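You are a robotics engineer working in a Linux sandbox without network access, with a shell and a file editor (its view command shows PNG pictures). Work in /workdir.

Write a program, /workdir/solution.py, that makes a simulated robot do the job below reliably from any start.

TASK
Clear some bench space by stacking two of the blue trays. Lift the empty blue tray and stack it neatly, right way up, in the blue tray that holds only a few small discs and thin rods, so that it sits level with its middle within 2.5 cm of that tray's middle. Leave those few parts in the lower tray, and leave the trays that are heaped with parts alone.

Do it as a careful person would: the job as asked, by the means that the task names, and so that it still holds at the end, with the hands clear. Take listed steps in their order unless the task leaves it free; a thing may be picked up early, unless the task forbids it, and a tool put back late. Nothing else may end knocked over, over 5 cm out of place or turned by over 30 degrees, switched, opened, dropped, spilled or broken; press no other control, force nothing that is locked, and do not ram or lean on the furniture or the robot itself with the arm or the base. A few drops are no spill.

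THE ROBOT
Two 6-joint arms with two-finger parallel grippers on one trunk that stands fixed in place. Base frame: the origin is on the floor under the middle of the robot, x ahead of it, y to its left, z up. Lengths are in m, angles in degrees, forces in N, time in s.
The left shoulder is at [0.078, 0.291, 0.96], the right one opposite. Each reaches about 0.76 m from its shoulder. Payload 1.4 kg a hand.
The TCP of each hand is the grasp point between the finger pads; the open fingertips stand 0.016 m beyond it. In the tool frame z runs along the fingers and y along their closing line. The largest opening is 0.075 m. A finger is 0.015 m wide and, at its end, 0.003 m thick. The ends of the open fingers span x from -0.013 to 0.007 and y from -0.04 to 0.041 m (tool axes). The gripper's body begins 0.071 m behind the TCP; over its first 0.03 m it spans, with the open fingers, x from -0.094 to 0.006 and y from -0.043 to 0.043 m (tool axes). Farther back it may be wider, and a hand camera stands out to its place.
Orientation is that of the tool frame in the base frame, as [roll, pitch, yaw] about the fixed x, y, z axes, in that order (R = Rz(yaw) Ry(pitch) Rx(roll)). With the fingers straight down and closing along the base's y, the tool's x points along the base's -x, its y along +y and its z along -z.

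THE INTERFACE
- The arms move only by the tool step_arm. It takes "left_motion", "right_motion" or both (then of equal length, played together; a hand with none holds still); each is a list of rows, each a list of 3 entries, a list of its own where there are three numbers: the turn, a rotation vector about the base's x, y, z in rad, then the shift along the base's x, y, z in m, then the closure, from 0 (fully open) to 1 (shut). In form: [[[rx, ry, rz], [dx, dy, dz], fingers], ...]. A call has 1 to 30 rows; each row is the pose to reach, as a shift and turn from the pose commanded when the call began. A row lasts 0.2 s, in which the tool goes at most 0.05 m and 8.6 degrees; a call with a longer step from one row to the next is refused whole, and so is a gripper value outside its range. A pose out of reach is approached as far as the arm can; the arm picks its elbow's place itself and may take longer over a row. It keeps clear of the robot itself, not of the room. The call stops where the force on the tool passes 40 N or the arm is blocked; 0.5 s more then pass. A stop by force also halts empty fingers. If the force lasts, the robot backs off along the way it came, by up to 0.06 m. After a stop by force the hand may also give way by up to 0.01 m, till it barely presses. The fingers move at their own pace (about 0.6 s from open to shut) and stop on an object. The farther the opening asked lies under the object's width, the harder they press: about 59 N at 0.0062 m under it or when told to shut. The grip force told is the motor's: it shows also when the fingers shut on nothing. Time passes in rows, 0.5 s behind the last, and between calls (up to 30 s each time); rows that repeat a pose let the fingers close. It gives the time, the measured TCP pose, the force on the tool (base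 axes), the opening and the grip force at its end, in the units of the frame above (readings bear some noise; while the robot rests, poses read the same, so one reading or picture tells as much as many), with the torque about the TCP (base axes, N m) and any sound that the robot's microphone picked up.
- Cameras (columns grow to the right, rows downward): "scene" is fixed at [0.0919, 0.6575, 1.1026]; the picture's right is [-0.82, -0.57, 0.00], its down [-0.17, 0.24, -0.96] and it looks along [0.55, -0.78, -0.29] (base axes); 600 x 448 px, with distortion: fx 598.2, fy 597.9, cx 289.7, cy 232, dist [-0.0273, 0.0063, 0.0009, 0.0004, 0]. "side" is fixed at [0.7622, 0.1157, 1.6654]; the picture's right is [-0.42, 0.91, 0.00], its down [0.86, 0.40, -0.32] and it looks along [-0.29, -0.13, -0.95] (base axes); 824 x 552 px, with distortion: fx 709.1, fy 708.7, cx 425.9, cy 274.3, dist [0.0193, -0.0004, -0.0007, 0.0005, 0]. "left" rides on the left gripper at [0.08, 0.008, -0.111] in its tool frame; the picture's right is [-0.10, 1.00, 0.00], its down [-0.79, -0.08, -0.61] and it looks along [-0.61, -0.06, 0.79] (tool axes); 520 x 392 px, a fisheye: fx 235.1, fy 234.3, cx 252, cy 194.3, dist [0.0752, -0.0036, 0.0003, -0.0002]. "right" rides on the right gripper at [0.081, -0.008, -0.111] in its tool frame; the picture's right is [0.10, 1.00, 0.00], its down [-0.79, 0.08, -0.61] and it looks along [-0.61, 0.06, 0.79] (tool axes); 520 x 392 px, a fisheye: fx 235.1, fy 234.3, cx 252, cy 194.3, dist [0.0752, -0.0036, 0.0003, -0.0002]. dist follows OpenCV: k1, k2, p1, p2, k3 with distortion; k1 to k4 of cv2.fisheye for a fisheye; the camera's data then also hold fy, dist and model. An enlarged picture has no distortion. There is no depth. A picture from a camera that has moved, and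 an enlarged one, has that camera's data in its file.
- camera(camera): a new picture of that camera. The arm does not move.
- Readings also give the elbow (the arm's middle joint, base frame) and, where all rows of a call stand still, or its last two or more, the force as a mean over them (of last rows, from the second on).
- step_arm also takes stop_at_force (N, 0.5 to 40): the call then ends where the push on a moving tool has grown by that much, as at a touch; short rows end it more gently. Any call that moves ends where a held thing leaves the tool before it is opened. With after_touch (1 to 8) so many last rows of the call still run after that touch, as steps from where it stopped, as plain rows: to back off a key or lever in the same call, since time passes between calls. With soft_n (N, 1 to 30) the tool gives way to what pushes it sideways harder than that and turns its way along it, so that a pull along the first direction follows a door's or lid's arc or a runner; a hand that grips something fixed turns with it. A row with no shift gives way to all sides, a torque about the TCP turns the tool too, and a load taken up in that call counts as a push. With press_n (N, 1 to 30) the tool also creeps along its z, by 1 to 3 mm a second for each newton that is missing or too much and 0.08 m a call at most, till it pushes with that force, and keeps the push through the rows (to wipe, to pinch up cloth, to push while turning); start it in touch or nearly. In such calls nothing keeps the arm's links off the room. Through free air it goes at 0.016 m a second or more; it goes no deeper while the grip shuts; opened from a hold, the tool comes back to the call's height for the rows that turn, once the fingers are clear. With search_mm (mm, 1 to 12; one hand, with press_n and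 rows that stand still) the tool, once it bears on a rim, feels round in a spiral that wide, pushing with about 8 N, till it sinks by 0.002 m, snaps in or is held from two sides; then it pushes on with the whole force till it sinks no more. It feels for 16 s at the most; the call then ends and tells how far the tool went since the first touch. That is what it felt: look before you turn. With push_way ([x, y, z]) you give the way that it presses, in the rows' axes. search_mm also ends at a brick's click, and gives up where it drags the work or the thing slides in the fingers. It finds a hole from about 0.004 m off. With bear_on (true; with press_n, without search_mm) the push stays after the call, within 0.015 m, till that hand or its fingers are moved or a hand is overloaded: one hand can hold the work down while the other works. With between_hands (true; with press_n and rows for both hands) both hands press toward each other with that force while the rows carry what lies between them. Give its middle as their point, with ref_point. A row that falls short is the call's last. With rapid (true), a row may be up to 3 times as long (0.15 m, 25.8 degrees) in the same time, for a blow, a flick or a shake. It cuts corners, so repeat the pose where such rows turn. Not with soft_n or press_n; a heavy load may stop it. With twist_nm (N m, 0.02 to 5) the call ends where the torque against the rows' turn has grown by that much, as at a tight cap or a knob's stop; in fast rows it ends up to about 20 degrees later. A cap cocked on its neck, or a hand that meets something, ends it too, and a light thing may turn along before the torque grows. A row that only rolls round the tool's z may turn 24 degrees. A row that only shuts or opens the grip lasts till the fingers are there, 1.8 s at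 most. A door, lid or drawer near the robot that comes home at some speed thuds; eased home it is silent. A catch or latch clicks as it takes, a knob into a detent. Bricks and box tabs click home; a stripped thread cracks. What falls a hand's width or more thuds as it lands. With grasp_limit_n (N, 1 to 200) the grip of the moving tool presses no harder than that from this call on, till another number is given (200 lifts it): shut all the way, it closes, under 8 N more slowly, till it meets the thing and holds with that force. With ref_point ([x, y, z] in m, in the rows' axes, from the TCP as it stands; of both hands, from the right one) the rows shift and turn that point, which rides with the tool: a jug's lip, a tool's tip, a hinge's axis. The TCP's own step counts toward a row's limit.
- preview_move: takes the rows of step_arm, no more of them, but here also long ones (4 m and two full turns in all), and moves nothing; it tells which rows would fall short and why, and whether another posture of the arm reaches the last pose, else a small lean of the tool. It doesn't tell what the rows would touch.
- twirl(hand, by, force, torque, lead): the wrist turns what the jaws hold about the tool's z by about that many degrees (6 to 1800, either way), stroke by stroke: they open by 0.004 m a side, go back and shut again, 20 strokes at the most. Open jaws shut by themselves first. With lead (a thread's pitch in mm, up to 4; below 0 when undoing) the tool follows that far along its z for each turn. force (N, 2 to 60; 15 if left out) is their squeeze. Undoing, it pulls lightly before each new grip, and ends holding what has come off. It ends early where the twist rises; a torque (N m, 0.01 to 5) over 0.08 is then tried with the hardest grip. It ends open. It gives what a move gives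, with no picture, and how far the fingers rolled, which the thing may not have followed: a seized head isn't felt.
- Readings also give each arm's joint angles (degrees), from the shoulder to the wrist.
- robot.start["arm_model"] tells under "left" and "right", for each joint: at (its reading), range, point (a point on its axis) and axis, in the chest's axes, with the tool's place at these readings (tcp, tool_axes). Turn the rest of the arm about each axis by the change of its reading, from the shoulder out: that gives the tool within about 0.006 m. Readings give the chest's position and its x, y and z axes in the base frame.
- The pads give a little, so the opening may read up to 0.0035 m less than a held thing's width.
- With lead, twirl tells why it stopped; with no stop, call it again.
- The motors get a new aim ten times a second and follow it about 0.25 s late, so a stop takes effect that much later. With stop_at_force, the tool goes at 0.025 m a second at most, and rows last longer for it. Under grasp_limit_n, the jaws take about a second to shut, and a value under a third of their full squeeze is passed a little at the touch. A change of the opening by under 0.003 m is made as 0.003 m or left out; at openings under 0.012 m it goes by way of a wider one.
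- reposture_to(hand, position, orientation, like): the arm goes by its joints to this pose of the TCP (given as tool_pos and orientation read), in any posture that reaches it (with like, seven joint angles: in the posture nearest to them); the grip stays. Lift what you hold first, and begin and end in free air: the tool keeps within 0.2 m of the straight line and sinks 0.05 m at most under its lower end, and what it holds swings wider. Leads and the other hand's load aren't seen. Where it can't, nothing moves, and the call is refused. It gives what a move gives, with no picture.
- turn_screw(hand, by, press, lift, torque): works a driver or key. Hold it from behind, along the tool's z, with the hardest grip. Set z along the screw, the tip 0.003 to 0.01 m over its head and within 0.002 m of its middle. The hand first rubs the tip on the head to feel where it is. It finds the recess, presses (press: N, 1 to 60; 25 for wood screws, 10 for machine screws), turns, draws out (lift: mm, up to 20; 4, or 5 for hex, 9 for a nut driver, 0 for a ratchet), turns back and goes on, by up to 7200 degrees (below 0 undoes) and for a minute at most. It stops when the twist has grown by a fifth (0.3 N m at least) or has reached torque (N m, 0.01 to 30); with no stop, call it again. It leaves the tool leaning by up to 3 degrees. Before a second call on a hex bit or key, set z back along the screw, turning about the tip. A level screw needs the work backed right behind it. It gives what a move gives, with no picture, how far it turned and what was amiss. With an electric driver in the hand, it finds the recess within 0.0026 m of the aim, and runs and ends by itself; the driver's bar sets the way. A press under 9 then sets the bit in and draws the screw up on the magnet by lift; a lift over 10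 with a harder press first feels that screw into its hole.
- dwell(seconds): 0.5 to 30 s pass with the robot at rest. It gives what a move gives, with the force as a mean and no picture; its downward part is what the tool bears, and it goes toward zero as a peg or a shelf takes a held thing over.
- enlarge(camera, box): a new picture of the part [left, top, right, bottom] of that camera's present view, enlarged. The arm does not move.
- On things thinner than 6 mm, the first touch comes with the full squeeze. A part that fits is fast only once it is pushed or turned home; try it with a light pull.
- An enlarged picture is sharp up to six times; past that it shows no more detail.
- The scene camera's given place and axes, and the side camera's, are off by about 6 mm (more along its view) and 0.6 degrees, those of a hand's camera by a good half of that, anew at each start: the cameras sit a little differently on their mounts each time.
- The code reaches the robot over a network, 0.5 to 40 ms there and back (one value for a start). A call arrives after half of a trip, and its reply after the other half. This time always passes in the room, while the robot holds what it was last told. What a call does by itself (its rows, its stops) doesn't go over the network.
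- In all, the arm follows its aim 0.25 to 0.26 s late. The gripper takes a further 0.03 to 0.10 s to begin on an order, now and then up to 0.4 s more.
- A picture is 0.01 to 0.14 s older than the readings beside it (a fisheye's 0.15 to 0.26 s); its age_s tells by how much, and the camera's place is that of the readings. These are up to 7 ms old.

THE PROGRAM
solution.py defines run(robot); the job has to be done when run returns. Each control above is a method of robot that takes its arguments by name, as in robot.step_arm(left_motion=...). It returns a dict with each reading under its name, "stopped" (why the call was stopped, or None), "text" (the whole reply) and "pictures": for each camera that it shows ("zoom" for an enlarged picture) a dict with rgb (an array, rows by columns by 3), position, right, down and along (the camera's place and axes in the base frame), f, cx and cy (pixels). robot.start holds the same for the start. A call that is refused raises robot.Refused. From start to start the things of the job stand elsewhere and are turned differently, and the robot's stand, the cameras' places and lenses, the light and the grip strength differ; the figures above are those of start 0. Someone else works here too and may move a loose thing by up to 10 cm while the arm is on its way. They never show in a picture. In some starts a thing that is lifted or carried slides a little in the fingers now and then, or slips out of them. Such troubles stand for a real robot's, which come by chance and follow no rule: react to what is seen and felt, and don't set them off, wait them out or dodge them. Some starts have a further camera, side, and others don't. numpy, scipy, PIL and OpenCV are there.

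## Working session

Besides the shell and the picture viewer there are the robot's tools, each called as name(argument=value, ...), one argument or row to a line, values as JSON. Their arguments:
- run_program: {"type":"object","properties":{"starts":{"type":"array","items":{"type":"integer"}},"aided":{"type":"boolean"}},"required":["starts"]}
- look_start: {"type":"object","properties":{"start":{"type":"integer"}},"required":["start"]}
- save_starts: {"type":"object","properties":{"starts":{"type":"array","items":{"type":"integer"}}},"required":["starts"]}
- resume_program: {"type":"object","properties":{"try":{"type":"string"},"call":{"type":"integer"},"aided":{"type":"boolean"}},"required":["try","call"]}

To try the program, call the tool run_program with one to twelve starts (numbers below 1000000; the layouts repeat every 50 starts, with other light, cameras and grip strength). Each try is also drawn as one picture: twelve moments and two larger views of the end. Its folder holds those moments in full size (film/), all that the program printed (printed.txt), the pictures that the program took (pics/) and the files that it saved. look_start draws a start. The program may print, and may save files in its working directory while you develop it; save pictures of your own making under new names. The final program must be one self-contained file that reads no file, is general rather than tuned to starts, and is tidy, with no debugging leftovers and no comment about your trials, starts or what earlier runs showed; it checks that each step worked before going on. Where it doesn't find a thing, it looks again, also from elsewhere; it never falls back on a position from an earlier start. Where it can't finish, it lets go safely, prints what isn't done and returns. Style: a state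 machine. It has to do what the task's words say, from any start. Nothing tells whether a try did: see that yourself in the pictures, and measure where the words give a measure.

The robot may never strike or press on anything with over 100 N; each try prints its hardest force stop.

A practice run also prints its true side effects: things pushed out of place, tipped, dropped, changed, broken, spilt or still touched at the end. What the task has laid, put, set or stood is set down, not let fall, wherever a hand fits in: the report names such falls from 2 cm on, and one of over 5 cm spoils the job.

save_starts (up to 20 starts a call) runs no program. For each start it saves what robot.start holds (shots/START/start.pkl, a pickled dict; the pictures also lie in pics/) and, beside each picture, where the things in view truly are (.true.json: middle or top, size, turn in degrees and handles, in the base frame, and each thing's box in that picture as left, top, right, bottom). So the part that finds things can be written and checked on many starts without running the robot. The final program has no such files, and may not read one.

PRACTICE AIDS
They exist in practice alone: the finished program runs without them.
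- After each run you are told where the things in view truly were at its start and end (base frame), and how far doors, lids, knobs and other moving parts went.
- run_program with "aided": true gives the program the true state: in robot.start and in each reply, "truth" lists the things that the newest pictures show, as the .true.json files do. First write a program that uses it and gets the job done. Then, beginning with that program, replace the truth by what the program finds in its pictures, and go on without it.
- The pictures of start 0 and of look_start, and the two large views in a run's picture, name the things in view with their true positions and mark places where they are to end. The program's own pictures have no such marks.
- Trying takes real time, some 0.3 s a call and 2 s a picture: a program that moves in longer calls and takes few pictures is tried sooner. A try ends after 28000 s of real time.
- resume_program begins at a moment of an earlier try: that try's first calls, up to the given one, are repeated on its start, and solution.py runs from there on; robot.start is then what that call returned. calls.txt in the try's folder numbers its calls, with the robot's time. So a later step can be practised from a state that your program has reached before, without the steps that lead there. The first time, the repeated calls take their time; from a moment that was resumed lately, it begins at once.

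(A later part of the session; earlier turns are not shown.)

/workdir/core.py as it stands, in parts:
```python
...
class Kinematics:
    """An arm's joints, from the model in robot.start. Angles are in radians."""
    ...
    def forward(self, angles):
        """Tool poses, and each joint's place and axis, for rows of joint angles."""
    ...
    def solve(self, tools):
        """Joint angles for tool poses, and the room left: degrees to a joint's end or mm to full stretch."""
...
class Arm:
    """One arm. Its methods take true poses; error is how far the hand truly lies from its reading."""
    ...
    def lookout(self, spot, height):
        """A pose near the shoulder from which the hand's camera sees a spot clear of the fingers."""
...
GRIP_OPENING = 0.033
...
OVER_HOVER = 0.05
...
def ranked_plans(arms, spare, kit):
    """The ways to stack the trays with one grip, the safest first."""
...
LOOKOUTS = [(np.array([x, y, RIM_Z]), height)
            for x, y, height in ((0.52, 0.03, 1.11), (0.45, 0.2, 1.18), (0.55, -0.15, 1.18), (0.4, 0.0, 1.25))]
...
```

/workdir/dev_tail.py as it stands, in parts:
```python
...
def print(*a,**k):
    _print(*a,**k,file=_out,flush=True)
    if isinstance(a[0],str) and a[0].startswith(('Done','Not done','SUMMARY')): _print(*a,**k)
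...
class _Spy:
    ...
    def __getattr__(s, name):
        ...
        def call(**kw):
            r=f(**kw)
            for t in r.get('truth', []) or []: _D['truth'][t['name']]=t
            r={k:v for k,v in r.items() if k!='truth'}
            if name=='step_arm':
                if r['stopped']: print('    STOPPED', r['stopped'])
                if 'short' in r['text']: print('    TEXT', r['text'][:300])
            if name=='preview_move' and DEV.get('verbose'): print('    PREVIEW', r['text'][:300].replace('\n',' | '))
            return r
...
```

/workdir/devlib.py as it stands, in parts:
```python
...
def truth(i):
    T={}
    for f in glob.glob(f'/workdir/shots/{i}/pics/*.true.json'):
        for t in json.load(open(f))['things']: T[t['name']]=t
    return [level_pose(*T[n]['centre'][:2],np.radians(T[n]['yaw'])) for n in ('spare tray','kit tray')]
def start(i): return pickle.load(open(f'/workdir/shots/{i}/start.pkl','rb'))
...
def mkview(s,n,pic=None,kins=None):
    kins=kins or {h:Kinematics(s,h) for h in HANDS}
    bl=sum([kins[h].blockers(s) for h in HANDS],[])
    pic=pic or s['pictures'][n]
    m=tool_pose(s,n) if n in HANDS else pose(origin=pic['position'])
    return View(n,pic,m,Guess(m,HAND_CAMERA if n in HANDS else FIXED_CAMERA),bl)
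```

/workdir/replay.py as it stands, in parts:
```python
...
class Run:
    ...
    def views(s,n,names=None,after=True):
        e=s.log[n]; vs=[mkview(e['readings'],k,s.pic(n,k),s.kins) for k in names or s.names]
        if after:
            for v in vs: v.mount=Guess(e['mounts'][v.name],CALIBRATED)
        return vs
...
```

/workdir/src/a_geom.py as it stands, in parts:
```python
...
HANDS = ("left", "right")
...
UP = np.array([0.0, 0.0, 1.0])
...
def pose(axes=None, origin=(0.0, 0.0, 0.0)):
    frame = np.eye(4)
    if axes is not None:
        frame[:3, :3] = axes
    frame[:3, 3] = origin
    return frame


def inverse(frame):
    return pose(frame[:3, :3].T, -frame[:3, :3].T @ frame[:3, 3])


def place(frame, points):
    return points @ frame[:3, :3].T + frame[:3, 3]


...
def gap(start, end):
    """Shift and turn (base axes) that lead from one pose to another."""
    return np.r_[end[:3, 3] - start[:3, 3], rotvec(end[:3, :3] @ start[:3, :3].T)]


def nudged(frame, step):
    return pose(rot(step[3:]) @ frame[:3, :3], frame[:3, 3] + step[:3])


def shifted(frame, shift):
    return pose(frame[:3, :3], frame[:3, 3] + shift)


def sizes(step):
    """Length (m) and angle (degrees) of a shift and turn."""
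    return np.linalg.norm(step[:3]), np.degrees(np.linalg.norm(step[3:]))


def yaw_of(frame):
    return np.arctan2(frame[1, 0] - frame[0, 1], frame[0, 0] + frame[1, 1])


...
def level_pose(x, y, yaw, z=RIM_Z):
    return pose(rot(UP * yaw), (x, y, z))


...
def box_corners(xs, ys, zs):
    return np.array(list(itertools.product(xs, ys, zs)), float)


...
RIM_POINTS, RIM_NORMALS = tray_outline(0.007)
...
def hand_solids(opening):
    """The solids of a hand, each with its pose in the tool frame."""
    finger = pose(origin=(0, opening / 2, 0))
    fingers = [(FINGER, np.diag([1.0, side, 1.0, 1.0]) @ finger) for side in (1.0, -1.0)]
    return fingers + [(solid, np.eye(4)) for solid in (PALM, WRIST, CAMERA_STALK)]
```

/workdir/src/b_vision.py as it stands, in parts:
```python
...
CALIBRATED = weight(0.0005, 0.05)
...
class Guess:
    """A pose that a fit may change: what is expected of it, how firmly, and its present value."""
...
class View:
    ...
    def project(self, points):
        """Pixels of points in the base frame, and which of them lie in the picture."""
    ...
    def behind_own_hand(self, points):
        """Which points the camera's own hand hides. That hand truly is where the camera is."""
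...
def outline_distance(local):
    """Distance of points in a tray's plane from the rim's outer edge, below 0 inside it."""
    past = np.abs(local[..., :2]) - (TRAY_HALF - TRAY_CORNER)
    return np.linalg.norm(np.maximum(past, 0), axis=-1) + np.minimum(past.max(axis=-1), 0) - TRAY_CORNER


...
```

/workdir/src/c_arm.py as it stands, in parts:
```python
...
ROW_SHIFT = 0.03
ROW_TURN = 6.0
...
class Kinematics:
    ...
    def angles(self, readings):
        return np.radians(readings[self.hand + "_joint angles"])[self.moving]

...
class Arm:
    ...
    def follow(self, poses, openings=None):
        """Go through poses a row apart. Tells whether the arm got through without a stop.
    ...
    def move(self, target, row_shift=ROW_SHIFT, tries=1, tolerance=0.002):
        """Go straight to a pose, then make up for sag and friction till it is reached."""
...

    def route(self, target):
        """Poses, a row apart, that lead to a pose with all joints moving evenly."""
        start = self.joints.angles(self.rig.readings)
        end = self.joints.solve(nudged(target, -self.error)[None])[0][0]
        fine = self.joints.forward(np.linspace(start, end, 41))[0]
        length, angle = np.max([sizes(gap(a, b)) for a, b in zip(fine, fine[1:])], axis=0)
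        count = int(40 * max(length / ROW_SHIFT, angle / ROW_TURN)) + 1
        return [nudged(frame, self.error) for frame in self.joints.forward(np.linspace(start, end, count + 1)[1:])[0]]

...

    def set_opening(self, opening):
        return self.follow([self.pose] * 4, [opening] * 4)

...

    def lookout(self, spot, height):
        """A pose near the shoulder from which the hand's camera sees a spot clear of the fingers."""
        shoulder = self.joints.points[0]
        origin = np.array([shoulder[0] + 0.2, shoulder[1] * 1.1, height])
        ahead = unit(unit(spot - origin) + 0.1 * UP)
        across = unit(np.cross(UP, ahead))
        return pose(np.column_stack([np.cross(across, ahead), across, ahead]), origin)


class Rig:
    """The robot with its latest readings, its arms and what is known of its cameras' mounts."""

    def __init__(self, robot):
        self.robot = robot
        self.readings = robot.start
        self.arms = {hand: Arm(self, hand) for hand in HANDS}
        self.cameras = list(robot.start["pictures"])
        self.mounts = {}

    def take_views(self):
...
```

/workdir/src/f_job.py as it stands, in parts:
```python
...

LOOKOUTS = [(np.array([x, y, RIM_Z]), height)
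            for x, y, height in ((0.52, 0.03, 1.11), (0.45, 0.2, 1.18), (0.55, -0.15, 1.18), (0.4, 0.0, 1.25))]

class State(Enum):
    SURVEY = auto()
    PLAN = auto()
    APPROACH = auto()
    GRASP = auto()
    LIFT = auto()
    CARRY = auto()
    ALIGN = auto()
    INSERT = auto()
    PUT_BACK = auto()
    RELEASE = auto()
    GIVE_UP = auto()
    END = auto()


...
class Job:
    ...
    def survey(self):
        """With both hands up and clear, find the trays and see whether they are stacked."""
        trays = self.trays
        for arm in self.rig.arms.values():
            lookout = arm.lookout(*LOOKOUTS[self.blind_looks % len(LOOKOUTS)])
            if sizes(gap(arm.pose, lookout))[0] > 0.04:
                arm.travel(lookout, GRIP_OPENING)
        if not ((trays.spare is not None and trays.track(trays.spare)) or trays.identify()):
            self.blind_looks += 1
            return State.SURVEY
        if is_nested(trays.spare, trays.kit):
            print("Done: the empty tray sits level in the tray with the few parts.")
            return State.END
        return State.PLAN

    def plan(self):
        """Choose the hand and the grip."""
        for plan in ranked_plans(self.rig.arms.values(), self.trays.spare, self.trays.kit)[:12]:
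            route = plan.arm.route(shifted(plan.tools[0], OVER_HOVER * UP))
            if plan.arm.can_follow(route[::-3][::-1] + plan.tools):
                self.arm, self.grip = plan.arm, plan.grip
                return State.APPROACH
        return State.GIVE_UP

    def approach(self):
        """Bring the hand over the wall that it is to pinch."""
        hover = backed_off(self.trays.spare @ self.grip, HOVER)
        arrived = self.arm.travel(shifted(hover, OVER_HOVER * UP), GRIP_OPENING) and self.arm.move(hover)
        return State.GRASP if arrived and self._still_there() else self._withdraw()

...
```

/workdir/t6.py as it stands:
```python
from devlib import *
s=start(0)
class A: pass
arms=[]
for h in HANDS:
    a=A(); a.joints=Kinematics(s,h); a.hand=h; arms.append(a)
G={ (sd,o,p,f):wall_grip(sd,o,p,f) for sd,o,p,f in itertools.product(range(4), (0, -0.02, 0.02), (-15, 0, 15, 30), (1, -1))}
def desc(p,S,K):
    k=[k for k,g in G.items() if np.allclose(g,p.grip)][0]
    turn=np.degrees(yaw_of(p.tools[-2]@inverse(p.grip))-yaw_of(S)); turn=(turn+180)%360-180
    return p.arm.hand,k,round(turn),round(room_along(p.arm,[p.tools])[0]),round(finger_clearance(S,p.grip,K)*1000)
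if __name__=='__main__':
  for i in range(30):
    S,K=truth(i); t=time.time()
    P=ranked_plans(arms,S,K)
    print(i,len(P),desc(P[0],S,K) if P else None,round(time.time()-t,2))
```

```bash
cd /workdir && cut -c1-210 runs/010_start0/dev.txt; head -14 runs/010_start1/dev.txt | cut -c1-180; head -12 runs/010_start13/dev.txt | cut -c1-180
```

```text
SURVEY t=0
  #1 identify ok 2.2s S(628 -123 786 y135.3 t0.1)[627 -125 786 y135 t0] K(504 182 786 y141.8 t0.1)[504 182 786 y141 t0] 1.00 1.00
PLAN t=10
    left grip [100.   0.  -7.] z [-0.53  0.   -0.85] err [ 2.5 -0.  -8.7  1.1  1.8  0.6] w 0.0335
APPROACH t=10
  #2 track ok 0.1s S(629 -123 787 y135.3 t0.3)[627 -125 786 y135 t0] K(504 182 786 y141.6 t0.1)[504 182 786 y141 t0] 1.00 1.00
GRASP t=20
  #3 track ok 0.4s S(622 -67 787 y135.4 t0.2)[620 -68 786 y135 t0] K(504 182 786 y141.7 t0.1)[504 182 786 y141 t0] 1.00 1.00
    left grip [100.   0.  -7.] z [-0.53  0.   -0.85] err [ 1.4 -2.4 -9.5  2.   0.1  1. ] w 0.0335
SURVEY t=29
    TEXT time_s: 34.2
left_tool_pos: [0.3352, 0.3849, 1.1424]
left_orientation: [157.8, 47.8, 113.4]
left_ft_force: [1.5, 0.9, 4.0]
left_torque: [0.03, 0.03, 0.0]
left_gripper_width: 0.0335
left_gripper_force: 0.0
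left_joint angles: [-36.8, -7.1, 0.0, 80.8, 87.6, 41.0, -84.8]
left_elbow: [0.05, 0.2919, 1.221
  #4 track ok 0.2s S(621 -66 787 y135.5 t0.4)[620 -68 786 y135 t0] K(504 182 786 y141.7 t0.1)[504 182 786 y141 t0] 1.00 1.00
PLAN t=36
    right grip [  0. 135.  -7.] z [-0.   -0.53 -0.85] err [-7.8 -5.1 -0.3  1.8  1.4 -1.7] w 0.0335
APPROACH t=36
  #5 track ok 0.1s S(621 -66 787 y135.5 t0.4)[620 -68 786 y135 t0] K(504 182 786 y141.7 t0.1)[504 182 786 y141 t0] 1.00 1.00
GRASP t=43
  #6 track ok 0.1s S(621 -66 787 y135.5 t0.4)[620 -68 786 y135 t0] K(504 182 786 y141.7 t0.1)[504 182 786 y141 t0] 0.99 1.00
  #7 track ok 0.1s S(622 -66 787 y135.5 t0.4)[620 -68 786 y135 t0] K(504 182 786 y141.8 t0.1)[504 182 786 y141 t0] 0.98 1.00
    right grip [  0. 135.  -7.] z [-0.   -0.53 -0.85] err [-0.4  2.2 10.5 -0.1 -0.8 -4. ] w 0.0081
LIFT t=52
  #8 track ok 0.2s S(621 -69 855 y134.8 t0.2)[620 -70 854 y134 t0] K(504 182 786 y141.6 t0.1)[504 182 786 y141 t0] 0.99 1.00
    right grip [ -2. 133.  -4.] z [ 0.01 -0.52 -0.86] err [-1.   2.1  9.3  0.1 -0.4 -3.7] w 0.0081
CARRY t=56
  #9 track ok 0.1s S(562 55 865 y139.2 t0.5)[562 55 864 y139 t0] K(504 182 786 y141.7 t0.0)[504 182 786 y141 t0] 0.98 1.00
CARRY t=59
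  #10 track ok 0.1s S(503 182 860 y141.7 t0.2)[503 181 859 y141 t0] K(504 182 786 y141.8 t0.0)[504 182 786 y141 t0] 0.96 0.99
ALIGN t=63
  #11 track ok 0.1s S(505 177 850 y142.0 t5.1)[505 175 848 y142 t5] K(504 183 786 y141.8 t0.0)[504 182 786 y141 t0] 0.93 0.99
    right grip [ -1. 134.  -5.] z [ 0.01 -0.52 -0.86] err [-3.1  1.5  7.5  0.7 -0.8 -4.2] w 0.0081 rel [-4.   3.4 63.7  2.6  4.4  0.2] corners [29.1 41.2 14.5 26.5]
INSERT t=67
    stage (1.0, -0.007, 0.008) hand miss [-0.8 -0.7 -2.8 -0.1  0.2  0. ] lead [ 6.8  8.9  7.6  2.  -1.6  0.2] F [-4.1, -4.2, 0.1]
    stage (1.0, 0.003, 0.008) hand miss [ 2.2 -0.   1.6  0.  -0.2 -0.3] lead [ 0.7 11.2  3.4  2.  -0.7  1.1] F [-4.2, -5.6, -1.3]
    stage (0.6, 0.003, 0.008) hand miss [-1.3  0.2 -2.2  0.2  0.1  0.1] lead [ 1.   6.6  5.1  1.5 -0.6  0.9] F [-1.6, -1.0, -2.1]
    stage (0.3, 0.003, 0.008) hand miss [ 0.2  0.3 -0.5  0.4 -0.   0.1] lead [ 1.2  3.8  1.8  1.1 -0.2  0.5] F [-4.3, -3.5, 1.8]
    stage (0.0, 0.002, 0.01) hand miss [ 1.8  2.   1.6  0.9 -0.5  0.1] lead [-4.2 -2.3 -5.1 -0.3  1.3  0.5] F [-5.2, -2.2, 1.0]
  #12 track ok 0.1s S(503 189 816 y142.1 t0.9)[504 188 816 y142 t1] K(503 189 785 y141.3 t0.0)[504 188 786 y141 t0] 1.00 1.00
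    right grip [ -2. 136.  -4.] z [ 0.01 -0.51 -0.86] err [-4.7  0.9  9.8  0.4  0.1 -3.9] w 0.0081 rel [-0.1  0.3 31.  -0.7 -0.5  0.7] corners [-4.2 -7.5 -2.4 -5.7]
RELEASE t=82
SURVEY t=89
  #13 track ok 0.3s S(504 189 815 y142.0 t1.3)[504 188 815 y142 t1] K(503 189 786 y141.4 t0.0)[504 188 786 y141 t0] 1.00 0.99
Done: the empty tray sits level in the tray with the few parts.
SUMMARY SURV:3 PLAN:2 APPR:2 GRAS:2 LIFT:1 CARR:2 ALIG:1 INSE:1 RELE:1 fails 0
SURVEY t=0
  #1 identify ok 2.3s S(606 -66 786 y135.4 t0.1)[611 -64 786 y135 t0] K(506 249 786 y40.3 t0.0)[511 255 786 y40 t0] 1.00 0.97
PLAN t=9
    right grip [99.  8. -8.] z [-0.46 -0.5  -0.73] err [ 1.9  1.9 -6.5  1.2  3.4  0.3] w 0.0325
APPROACH t=9
  #2 track ok 0.1s S(607 -65 786 y135.5 t0.3)[611 -64 786 y135 t0] K(505 250 786 y40.3 t0.0)[511 255 786 y40 t0] 1.00 0.98
GRASP t=19
  #3 track ok 0.4s S(634 -107 786 y132.1 t0.3)[639 -106 786 y132 t0] K(505 250 786 y40.3 t0.0)[511 255 786 y40 t0] 1.00 0.99
    right grip [99.  8. -8.] z [-0.46 -0.5  -0.73] err [-3.8 -3.  -9.1 -2.5  0.5 -0.5] w 0.0325
SURVEY t=28
    TEXT time_s: 34.1
left_tool_pos: [0.3071, 0.3742, 1.1281]
left_orientation: [151.5, 53.6, 108.3]
left_ft_force: [0.2, -3.0, -2.8]
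SURVEY t=0
  #1 identify ok 2.3s S(612 -53 787 y135.4 t0.1)[613 -53 786 y135 t0] K(484 204 786 y43.3 t0.1)[486 205 786 y43 t0] 1.00 1.00
PLAN t=9
    right grip [99. 28. -8.] z [-0.46 -0.5  -0.73] err [ 4.9  1.6  0.   2.3  2.  -0. ] w 0.0335
APPROACH t=9
  #2 track ok 0.4s S(597 -116 786 y135.4 t0.4)[597 -117 786 y135 t0] K(484 204 786 y43.2 t0.0)[486 205 786 y43 t0] 1.00 0.99
SURVEY t=23
  #3 track ok 0.2s S(597 -117 788 y135.4 t0.5)[597 -117 786 y135 t0] K(484 203 786 y43.2 t0.1)[486 205 786 y43 t0] 1.00 1.00
PLAN t=30
    right grip [99.  4. -7.] z [-0.51 -0.26 -0.82] err [7.3 0.9 0.9 2.2 2.3 0. ] w 0.0335
APPROACH t=30
  #4 track ok 0.1s S(597 -116 787 y135.3 t0.3)[597 -117 786 y135 t0] K(484 204 786 y43.3 t0.0)[486 205 786 y43 t0] 1.00 1.00
```

```bash
cd /workdir && grep -h "corners" runs/010_start*/dev.txt | sed 's/.*rel/rel/'; cat > t9.py <<'EOF'
from devlib import *
s=start(0)
class R: readings=s
for h in HANDS:
    a=Arm(R,h)
    for L in LOOKOUTS:
        T=a.lookout(*L); q,room=a.joints.solve(T[None]); print(h,T[:3,3],np.degrees(q[0]).round(),room.round(1))
EOF
python t9.py; python - <<'EOF'
import pickle
L=pickle.load(open('/workdir/runs/010_start0/log.pkl','rb'))['log']
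print(L[0]['readings']['left_joint angles'],L[0]['readings']['right_joint angles'])
EOF
sed -i "s/if 'short' in r\['text'\]: print('    TEXT', r\['text'\]\[:300\])/if 'short' in r['text']: print('    TEXT', [l for l in r['text'].split('\\\\n') if 'short' in l])/" dev_tail.py; grep -n "TEXT" dev_tail.py
```

```text
rel [-4.   3.4 63.7  2.6  4.4  0.2] corners [29.1 41.2 14.5 26.5]
rel [-0.1  0.3 31.  -0.7 -0.5  0.7] corners [-4.2 -7.5 -2.4 -5.7]
rel [ 6.2 -9.4 58.6 -2.8 -4.5  0.2] corners [21.7  8.7 36.7 23.7]
rel [ 3.3 -4.9 60.3 -3.3 -3.8  0.1] corners [25.6 10.5 38.4 23.3]
rel [ 0.1  0.9 29.3 -0.3  0.9  0.1] corners [-4.4 -5.9 -7.5 -9. ]
rel [ 4.8 -7.5 61.8 -3.1 -4.   0.1] corners [26.3 12.3 39.5 25.5]
rel [-1.1  1.4 29.4 -0.2  0.8 -0.5] corners [-4.7 -5.8 -7.5 -8.5]
left [0.26 0.33 1.11] [-42. -17.  95.  88.  35. -92.] [-76.1]
left [0.26 0.33 1.18] [-22.  -8.  57.  88.  63. -51.] [-122.]
left [0.26 0.33 1.18] [ -45.    7.   20.   88.   29. -108.] [-378.3]
left [0.26 0.33 1.25] [-31.  27.  20.  88.  47. -95.] [-306.]
right [ 0.26 -0.33  1.11] [ -44.  -12.   90.   88.   32. -105.] [-129.7]
right [ 0.26 -0.33  1.18] [ -43.   19.   20.   88.   33. -122.] [-392.9]
right [ 0.26 -0.33  1.18] [-31. -17.  73.  88.  51. -54.] [-58.8]
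right [ 0.26 -0.33  1.25] [-31.  27.  20.  88.  47. -95.] [-305.8]
[-41.8, -16.9, 0.0, 95.2, 87.5, 34.9, -91.5] [-43.7, -11.7, 0.0, 91.1, 86.8, 32.7, -103.9]
29:                if 'short' in r['text']: print('    TEXT', [l for l in r['text'].split('\n') if 'short' in l])
```

```bash
cd /workdir && cat > t10.py <<'EOF'
from devlib import *
s=start(0); rng=np.random.default_rng(0)
pts=np.vstack([place(T,RIM_POINTS[::8]) for i in range(0,30,2) for T in truth(i)])
pts=np.vstack([pts,pts+[0,0,0.06]]); pts[:,:2]+=rng.normal(0,0.02,(len(pts),2))
kins={h:Kinematics(s,h) for h in HANDS}; views={h:mkview(s,h) for h in HANDS}
def score(q,h):
    k=kins[h]; v=views[h]; T,P,_=k.forward(q[None]); T=T[0]
    v.mount=Guess(T,CALIBRATED); v.mount_reading=T
    v.blockers=[(h,sol,T@f) for sol,f in hand_solids(0.033)]
    px,ok=v.project(pts); ok&=~v.behind_own_hand(pts)
    hp=np.vstack([place(T@f,sol.corners) for sol,f in hand_solids(0.033)]+[P[0][2:]])
    d=v.pose[:3,3]-pts.mean(0)
    return ok.mean(), hp[:,2].min(), np.abs(hp[:,1]).min(), hp[:,0].max(), np.degrees(np.arcsin(d[2]/np.linalg.norm(d))), np.linalg.norm(d), T[:3,3]
def obj(q,zmin,ymin,xmax):
    r=[score(np.radians(q),h) for h in HANDS]
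    return sum(a[0] for a in r)/2-10*max(0,zmin-r[0][1])-10*max(0,ymin-r[0][2])-10*max(0,r[0][3]-xmax)-0.3*r[0][5]+0.002*r[0][4]-0.0004*abs(q[5])
lo=np.array([-70,-30,45,-70,22,-95]); hi=np.array([70,70,150,72,158,95])
from scipy.optimize import differential_evolution as de
for c in [(1.04,0.27,0.40),(1.12,0.2,0.45),(1.02,0.1,0.35)]:
    r=de(lambda q:-obj(q,*c),list(zip(lo,hi)),popsize=8,maxiter=45,seed=1,polish=False)
    q=r.x.round(); print(c,q,[np.round(np.r_[a[:6],a[6]],2) for a in (score(np.radians(q),h) for h in HANDS)])
for q in ([-42,-17,95,88,35,-92],): print([np.round(np.r_[a[:6],a[6]],2) for a in (score(np.radians(q),h) for h in HANDS)])
EOF
time python t10.py
```

```text
(1.04, 0.27, 0.4) [-44. -11. 114.  72.  32.  93.] [array([ 0.92,  1.05,  0.28,  0.37, 44.87,  0.58,  0.34,  0.35,  1.1 ]), array([ 1.  ,  1.05,  0.28,  0.37, 41.11,  0.62,  0.34, -0.34,  1.1 ])]
(1.12, 0.2, 0.45) [  5. -24.  89.  71.  93. -35.] [array([ 0.96,  1.14,  0.21,  0.34, 39.01,  0.61,  0.31,  0.31,  1.16]), array([ 1.  ,  1.14,  0.21,  0.34, 36.28,  0.65,  0.31, -0.31,  1.16])]
(1.02, 0.1, 0.35) [ 44. -30. 100.  72. 131. -12.] [array([ 0.96,  1.12,  0.14,  0.3 , 37.94,  0.59,  0.27,  0.26,  1.15]), array([ 1.  ,  1.12,  0.14,  0.3 , 35.62,  0.63,  0.27, -0.26,  1.15])]
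[array([ 0.88,  1.09,  0.26,  0.33, 29.61,  0.62,  0.3 ,  0.37,  1.12]), array([ 0.98,  1.09,  0.26,  0.33, 27.25,  0.67,  0.3 , -0.37,  1.12])]
real	0m10.294s
user	0m10.383s
sys	0m0.060s
```

```bash
cd /workdir && python - <<'EOF'
p='src/c_arm.py'; s=open(p).read()
old=s[s.index("    def route(self"):s.index("    def set_opening")]
new='''    def posture_for(self, target):
        return self.joints.solve(nudged(target, -self.error)[None])[0][0]

    def route(self, posture):
        """Poses, a row apart, that lead to a posture (joint angles) with all joints moving evenly."""
        start = self.joints.angles(self.rig.readings)
        fine = self.joints.forward(np.linspace(start, posture, 41))[0]
        length, angle = np.max([sizes(gap(a, b)) for a, b in zip(fine, fine[1:])], axis=0)
        count = int(40 * max(length / ROW_SHIFT, angle / ROW_TURN)) + 1
        frames = self.joints.forward(np.linspace(start, posture, count + 1)[1:])[0]
        return [nudged(frame, self.error) for frame in frames]

    def travel(self, posture, opening):
        """Go to a posture through free air."""
        poses = self.route(posture)
        return self.follow(poses, [opening] * len(poses))

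    def is_at(self, posture):
        return np.abs(self.joints.angles(self.rig.readings) - posture).max() < 0.1

'''
s=s.replace(old,new)
old=s[s.index("\n    def lookout("):s.index("\n\nclass Rig:")]
s=s.replace(old,"")
open(p,'w').write(s)
p='src/f_job.py'; s=open(p).read()
old=s[s.index("LOOKOUTS ="):s.index("\n\nclass State")]
s=s.replace(old,'''# Postures, the same for either arm, from which its camera sees the bench past the fingers.
LOOKOUTS = np.radians([(-5, -22, 92, 70, 82, -40), (-44, -11, 114, 72, 32, 93), (40, -25, 100, 72, 128, -15)])
''')
s=s.replace('''        for arm in self.rig.arms.values():
            lookout = arm.lookout(*LOOKOUTS[self.blind_looks % len(LOOKOUTS)])
            if sizes(gap(arm.pose, lookout))[0] > 0.04:
                arm.travel(lookout, GRIP_OPENING)
''','''        lookout = LOOKOUTS[self.blind_looks % len(LOOKOUTS)]
        for arm in self.rig.arms.values():
            if not arm.is_at(lookout):
                arm.travel(lookout, GRIP_OPENING)
''')
s=s.replace("plan.arm.route(shifted(plan.tools[0], OVER_HOVER * UP))","plan.arm.route(plan.arm.posture_for(shifted(plan.tools[0], OVER_HOVER * UP)))")
s=s.replace("        arrived = self.arm.travel(shifted(hover, OVER_HOVER * UP), GRIP_OPENING) and self.arm.move(hover)","        posture = self.arm.posture_for(shifted(hover, OVER_HOVER * UP))\n        arrived = self.arm.travel(posture, GRIP_OPENING) and self.arm.move(hover)")
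open(p,'w').write(s)
EOF
sed -i 's/^from scipy.optimize.*/import sys; [print(np.degrees(q),[np.round(np.r_[a[:6],a[6]],2) for a in (score(q,h) for h in HANDS)]) for q in LOOKOUTS]; sys.exit()\n&/' t10.py; python t10.py
cat > t11.py <<'EOF'
from t6 import *
rng=np.random.default_rng(int(sys.argv[1]) if len(sys.argv)>1 else 0)
def gapbetween(A,B): return outline_distance(place(inverse(A)@B,RIM_POINTS)).min()
TUB=place(level_pose(0.728,0.12,np.radians(45)),box_corners((-.045,0,.045),(-.045,0,.045),[0]))
def ok(T): 
    edge=(np.array([-.707,-.707])@(T[:2,3]-np.array([0.58,-0.102])))
    return outline_distance(place(inverse(T),TUB)).min()>0.0 and edge<0.09
def jiggle(T,other,r):
    for _ in range(100):
        a=rng.uniform(0,6.28); U=level_pose(*(T[:2,3]+r*np.array([np.cos(a),np.sin(a)])),yaw_of(T)+rng.normal(0,0.05))
        if gapbetween(U,other)>0.008 and ok(U): return U
    return T
if __name__=='__main__':
  res=[];bad=[]
  for n in range(300):
    i=n%30; S,K=truth(i); K=level_pose(*(K[:2,3]+rng.normal(0,.01,2)),yaw_of(K)+rng.normal(0,.12))
    if gapbetween(S,K)<0.015: S,K=truth(i)
    if n<200: S=jiggle(S,K,rng.uniform(.04,.08))
    else: K=jiggle(K,S,rng.uniform(.04,.08))
    P=ranked_plans(arms,S,K); res.append(len(P))
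    if not P: bad.append((S,K)); print(n,i,'none S',S[:2,3],'K',K[:2,3],round(np.degrees(yaw_of(K))%180),'gap %.3f'%gapbetween(S,K))
  res=np.array(res); print((res[:200]==0).mean(),(res[200:]==0).mean(),(res<3).mean()); pickle.dump(bad,open('bad.pkl','wb'))
EOF
time python t11.py
```

```text
[ -5. -22.  92.  70.  82. -40.] [array([ 0.95,  1.11,  0.24,  0.36, 36.96,  0.6 ,  0.32,  0.33,  1.14]), array([ 1.  ,  1.11,  0.24,  0.36, 34.23,  0.65,  0.32, -0.33,  1.14])]
[-44. -11. 114.  72.  32.  93.] [array([ 0.92,  1.05,  0.28,  0.37, 44.87,  0.58,  0.34,  0.35,  1.1 ]), array([ 1.  ,  1.05,  0.28,  0.37, 41.11,  0.62,  0.34, -0.34,  1.1 ])]
[ 40. -25. 100.  72. 128. -15.] [array([ 0.85,  1.1 ,  0.13,  0.31, 38.74,  0.58,  0.29,  0.26,  1.13]), array([ 0.91,  1.11,  0.13,  0.31, 36.28,  0.61,  0.29, -0.26,  1.13])]
20 20 none S [ 0.694 -0.164] K [0.551 0.174] 108 gap 0.104
94 4 none S [ 0.641 -0.172] K [0.426 0.161] 78 gap 0.110
253 13 none S [ 0.613 -0.053] K [0.434 0.159] 50 gap 0.019
0.01 0.01 0.013333333333333334
real	1m31.943s
user	1m30.843s
sys	0m1.248s
```

```bash
cd /workdir && ls && wc -l src/*.py && cat mk.py && cat dev_tail.py
```

```text
bad.pkl
core.py
dev_tail.py
devlib.py
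exp_funnel.py
exp_head.py
exp_press.py
exp_press2.py
kin.py
mk.py
mont.py
pics
replay.py
runs
shape.py
shots
solution.py
src
start0
summ.py
t1.py
t10.py
t11.py
t2.py
t3.py
t4.py
t5.py
t6.py
t7.py
t8.py
t9.py
ws.py
  171 src/a_geom.py
  284 src/b_vision.py
  207 src/c_arm.py
  119 src/d_trays.py
  113 src/e_plan.py
  212 src/f_job.py
 1106 total
import sys,glob
src=''.join(open(f).read() for f in sorted(glob.glob('/workdir/src/*.py')))
open('/workdir/core.py','w').write(src)
if sys.argv[1:]==['final']: open('/workdir/solution.py','w').write(src)
else:
    dev={a.split('=')[0]:(eval(a.split('=')[1]) if '=' in a else True) for a in sys.argv[1:]}
    open('/workdir/solution.py','w').write(src+'\nDEV=%r\n'%dev+open('/workdir/dev_tail.py').read())
import py_compile; py_compile.compile('/workdir/solution.py',cfile='/tmp/x.pyc',doraise=True)


# ======== DEV ONLY
import time as _time, pickle as _pickle
np.set_printoptions(precision=2, suppress=True, linewidth=220)
_D = dict(n=0, truth={}, log=[])
def _fmt(g): return np.r_[g[:3]*1000, np.degrees(g[3:])].round(1)
_print=print; _out=open('dev.txt','w')
def print(*a,**k):
    _print(*a,**k,file=_out,flush=True)
    if isinstance(a[0],str) and a[0].startswith(('Done','Not done','SUMMARY')): _print(*a,**k)
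def _desc(T): return '(%.0f %.0f %.0f y%.1f t%.1f)' % (*(T[:3,3]*1000), np.degrees(yaw_of(T)) % 180, tilt_of(T))
def _tr(n):
    t=_D['truth'].get(n)
    if not t: return ''
    return '[%.0f %.0f %.0f y%.0f t%.0f]' % (t['centre'][0]*1000, t['centre'][1]*1000, t['centre'][2]*1000+18, t['yaw'] % 180, t['tilt'])
class _Spy:
    def __init__(s, robot):
        s._r=robot; s.Refused=robot.Refused; s.start=dict(robot.start)
        if DEV.get('noside'): s.start['pictures']={k:v for k,v in robot.start['pictures'].items() if k!='side'}
    def __getattr__(s, name):
        f=getattr(s._r, name)
        def call(**kw):
            r=f(**kw)
            for t in r.get('truth', []) or []: _D['truth'][t['name']]=t
            r={k:v for k,v in r.items() if k!='truth'}
            if name=='step_arm':
                if r['stopped']: print('    STOPPED', r['stopped'])
                if 'short' in r['text']: print('    TEXT', [l for l in r['text'].split('\n') if 'short' in l])
            if name=='preview_move' and DEV.get('verbose'): print('    PREVIEW', r['text'][:300].replace('\n',' | '))
            return r
        return call
_tv=Rig.take_views
def _take(self):
    v=_tv(self); _D['views']=v; _D['n']+=1; _D['t']=_time.process_time()
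    return v
Rig.take_views=_take
def _report(self, ok, what, extra):
    v=_D['views']
    if self.spare is not None:
        c=support(v,[self.spare,self.kit])
        print('  #%d %s %s %.1fs S%s%s K%s%s' % (_D['n'], what, 'ok' if ok else 'FAIL', _time.process_time()-_D['t'], _desc(self.spare), _tr('spare tray'), _desc(self.kit), _tr('kit tray')),
              '%.2f %.2f' % (share(c[:,0]), share(c[:,1])))
    else: print('  #%d %s FAIL' % (_D['n'], what))
    _D['log'].append(dict(n=_D['n'], ok=ok, what=what, spare=self.spare, kit=self.kit, truth=dict(_D['truth']), readings={k:x for k,x in self.rig.readings.items() if k not in('pictures','truth')},
        errors={h:a.error for h,a in self.rig.arms.items()}, mounts={x.name:x.mount.pose for x in v}, **extra))
def _wrap(name):
    f=getattr(Trays,name)
    def g(self,*a,**k):
        extra=dict(args=a, before=(self.spare,self.kit), old_mounts={n:(r,m.expected,m.firmness) for n,(r,m) in self.rig.mounts.items()}, old_errors={h:x.error for h,x in self.rig.arms.items()})
        ok=f(self,*a,**k); _report(self, ok, name, extra); return ok
    setattr(Trays,name,g)
_wrap('identify'); _wrap('track')
def _state(name):
    f=getattr(Job,name)
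    def g(self):
        print(name.upper(), 't=%.0f' % self.rig.readings['time_s']); _D['job']=self
        r=f(self)
        if self.arm is not None and name in ('plan','grasp','lift','align','insert'):
            rel=inverse(twin(self.trays.kit,self.trays.spare))@self.trays.spare
            print('   ', self.arm.hand, 'grip', (self.grip[:3,3]*1000).round(0), 'z', self.grip[:3,2], 'err', _fmt(self.arm.error), 'w', self.arm.width,
                  *(('rel', _fmt(gap(np.eye(4),rel)), 'corners', (place(rel, FOOT*box_corners((-1,1),(-1,1),[1]))[:,2]*1000).round(1)) if name in ('align','insert') else ()))
        return r
    setattr(Job,name,g)
for _s in State:
    if hasattr(Job,_s.name.lower()): _state(_s.name.lower())
def _watch2(self, stage):
    self.rig.robot.camera(camera='side') if False else None
    print('    stage', stage, 'hand miss', _fmt(gap(self._entering(*stage)@self.grip, self.arm.pose)), 'lead', _fmt(gap(self.arm.reading, self.arm.command)), 'F', self.rig.readings[self.arm.hand+'_ft_force'])
Job._watch2=_watch2
_run=run
def run(robot):
    try: _run(_Spy(robot))
    finally:
        print('SUMMARY', ' '.join('%s:%d'%(k.name[:4],v) for k,v in _D['job'].visits.items()), 'fails', sum(not e['ok'] for e in _D['log']))
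        _pickle.dump(dict(log=_D['log'], start={k:v for k,v in robot.start.items() if k not in ('pictures','truth')}), open('log.pkl','wb'))
```

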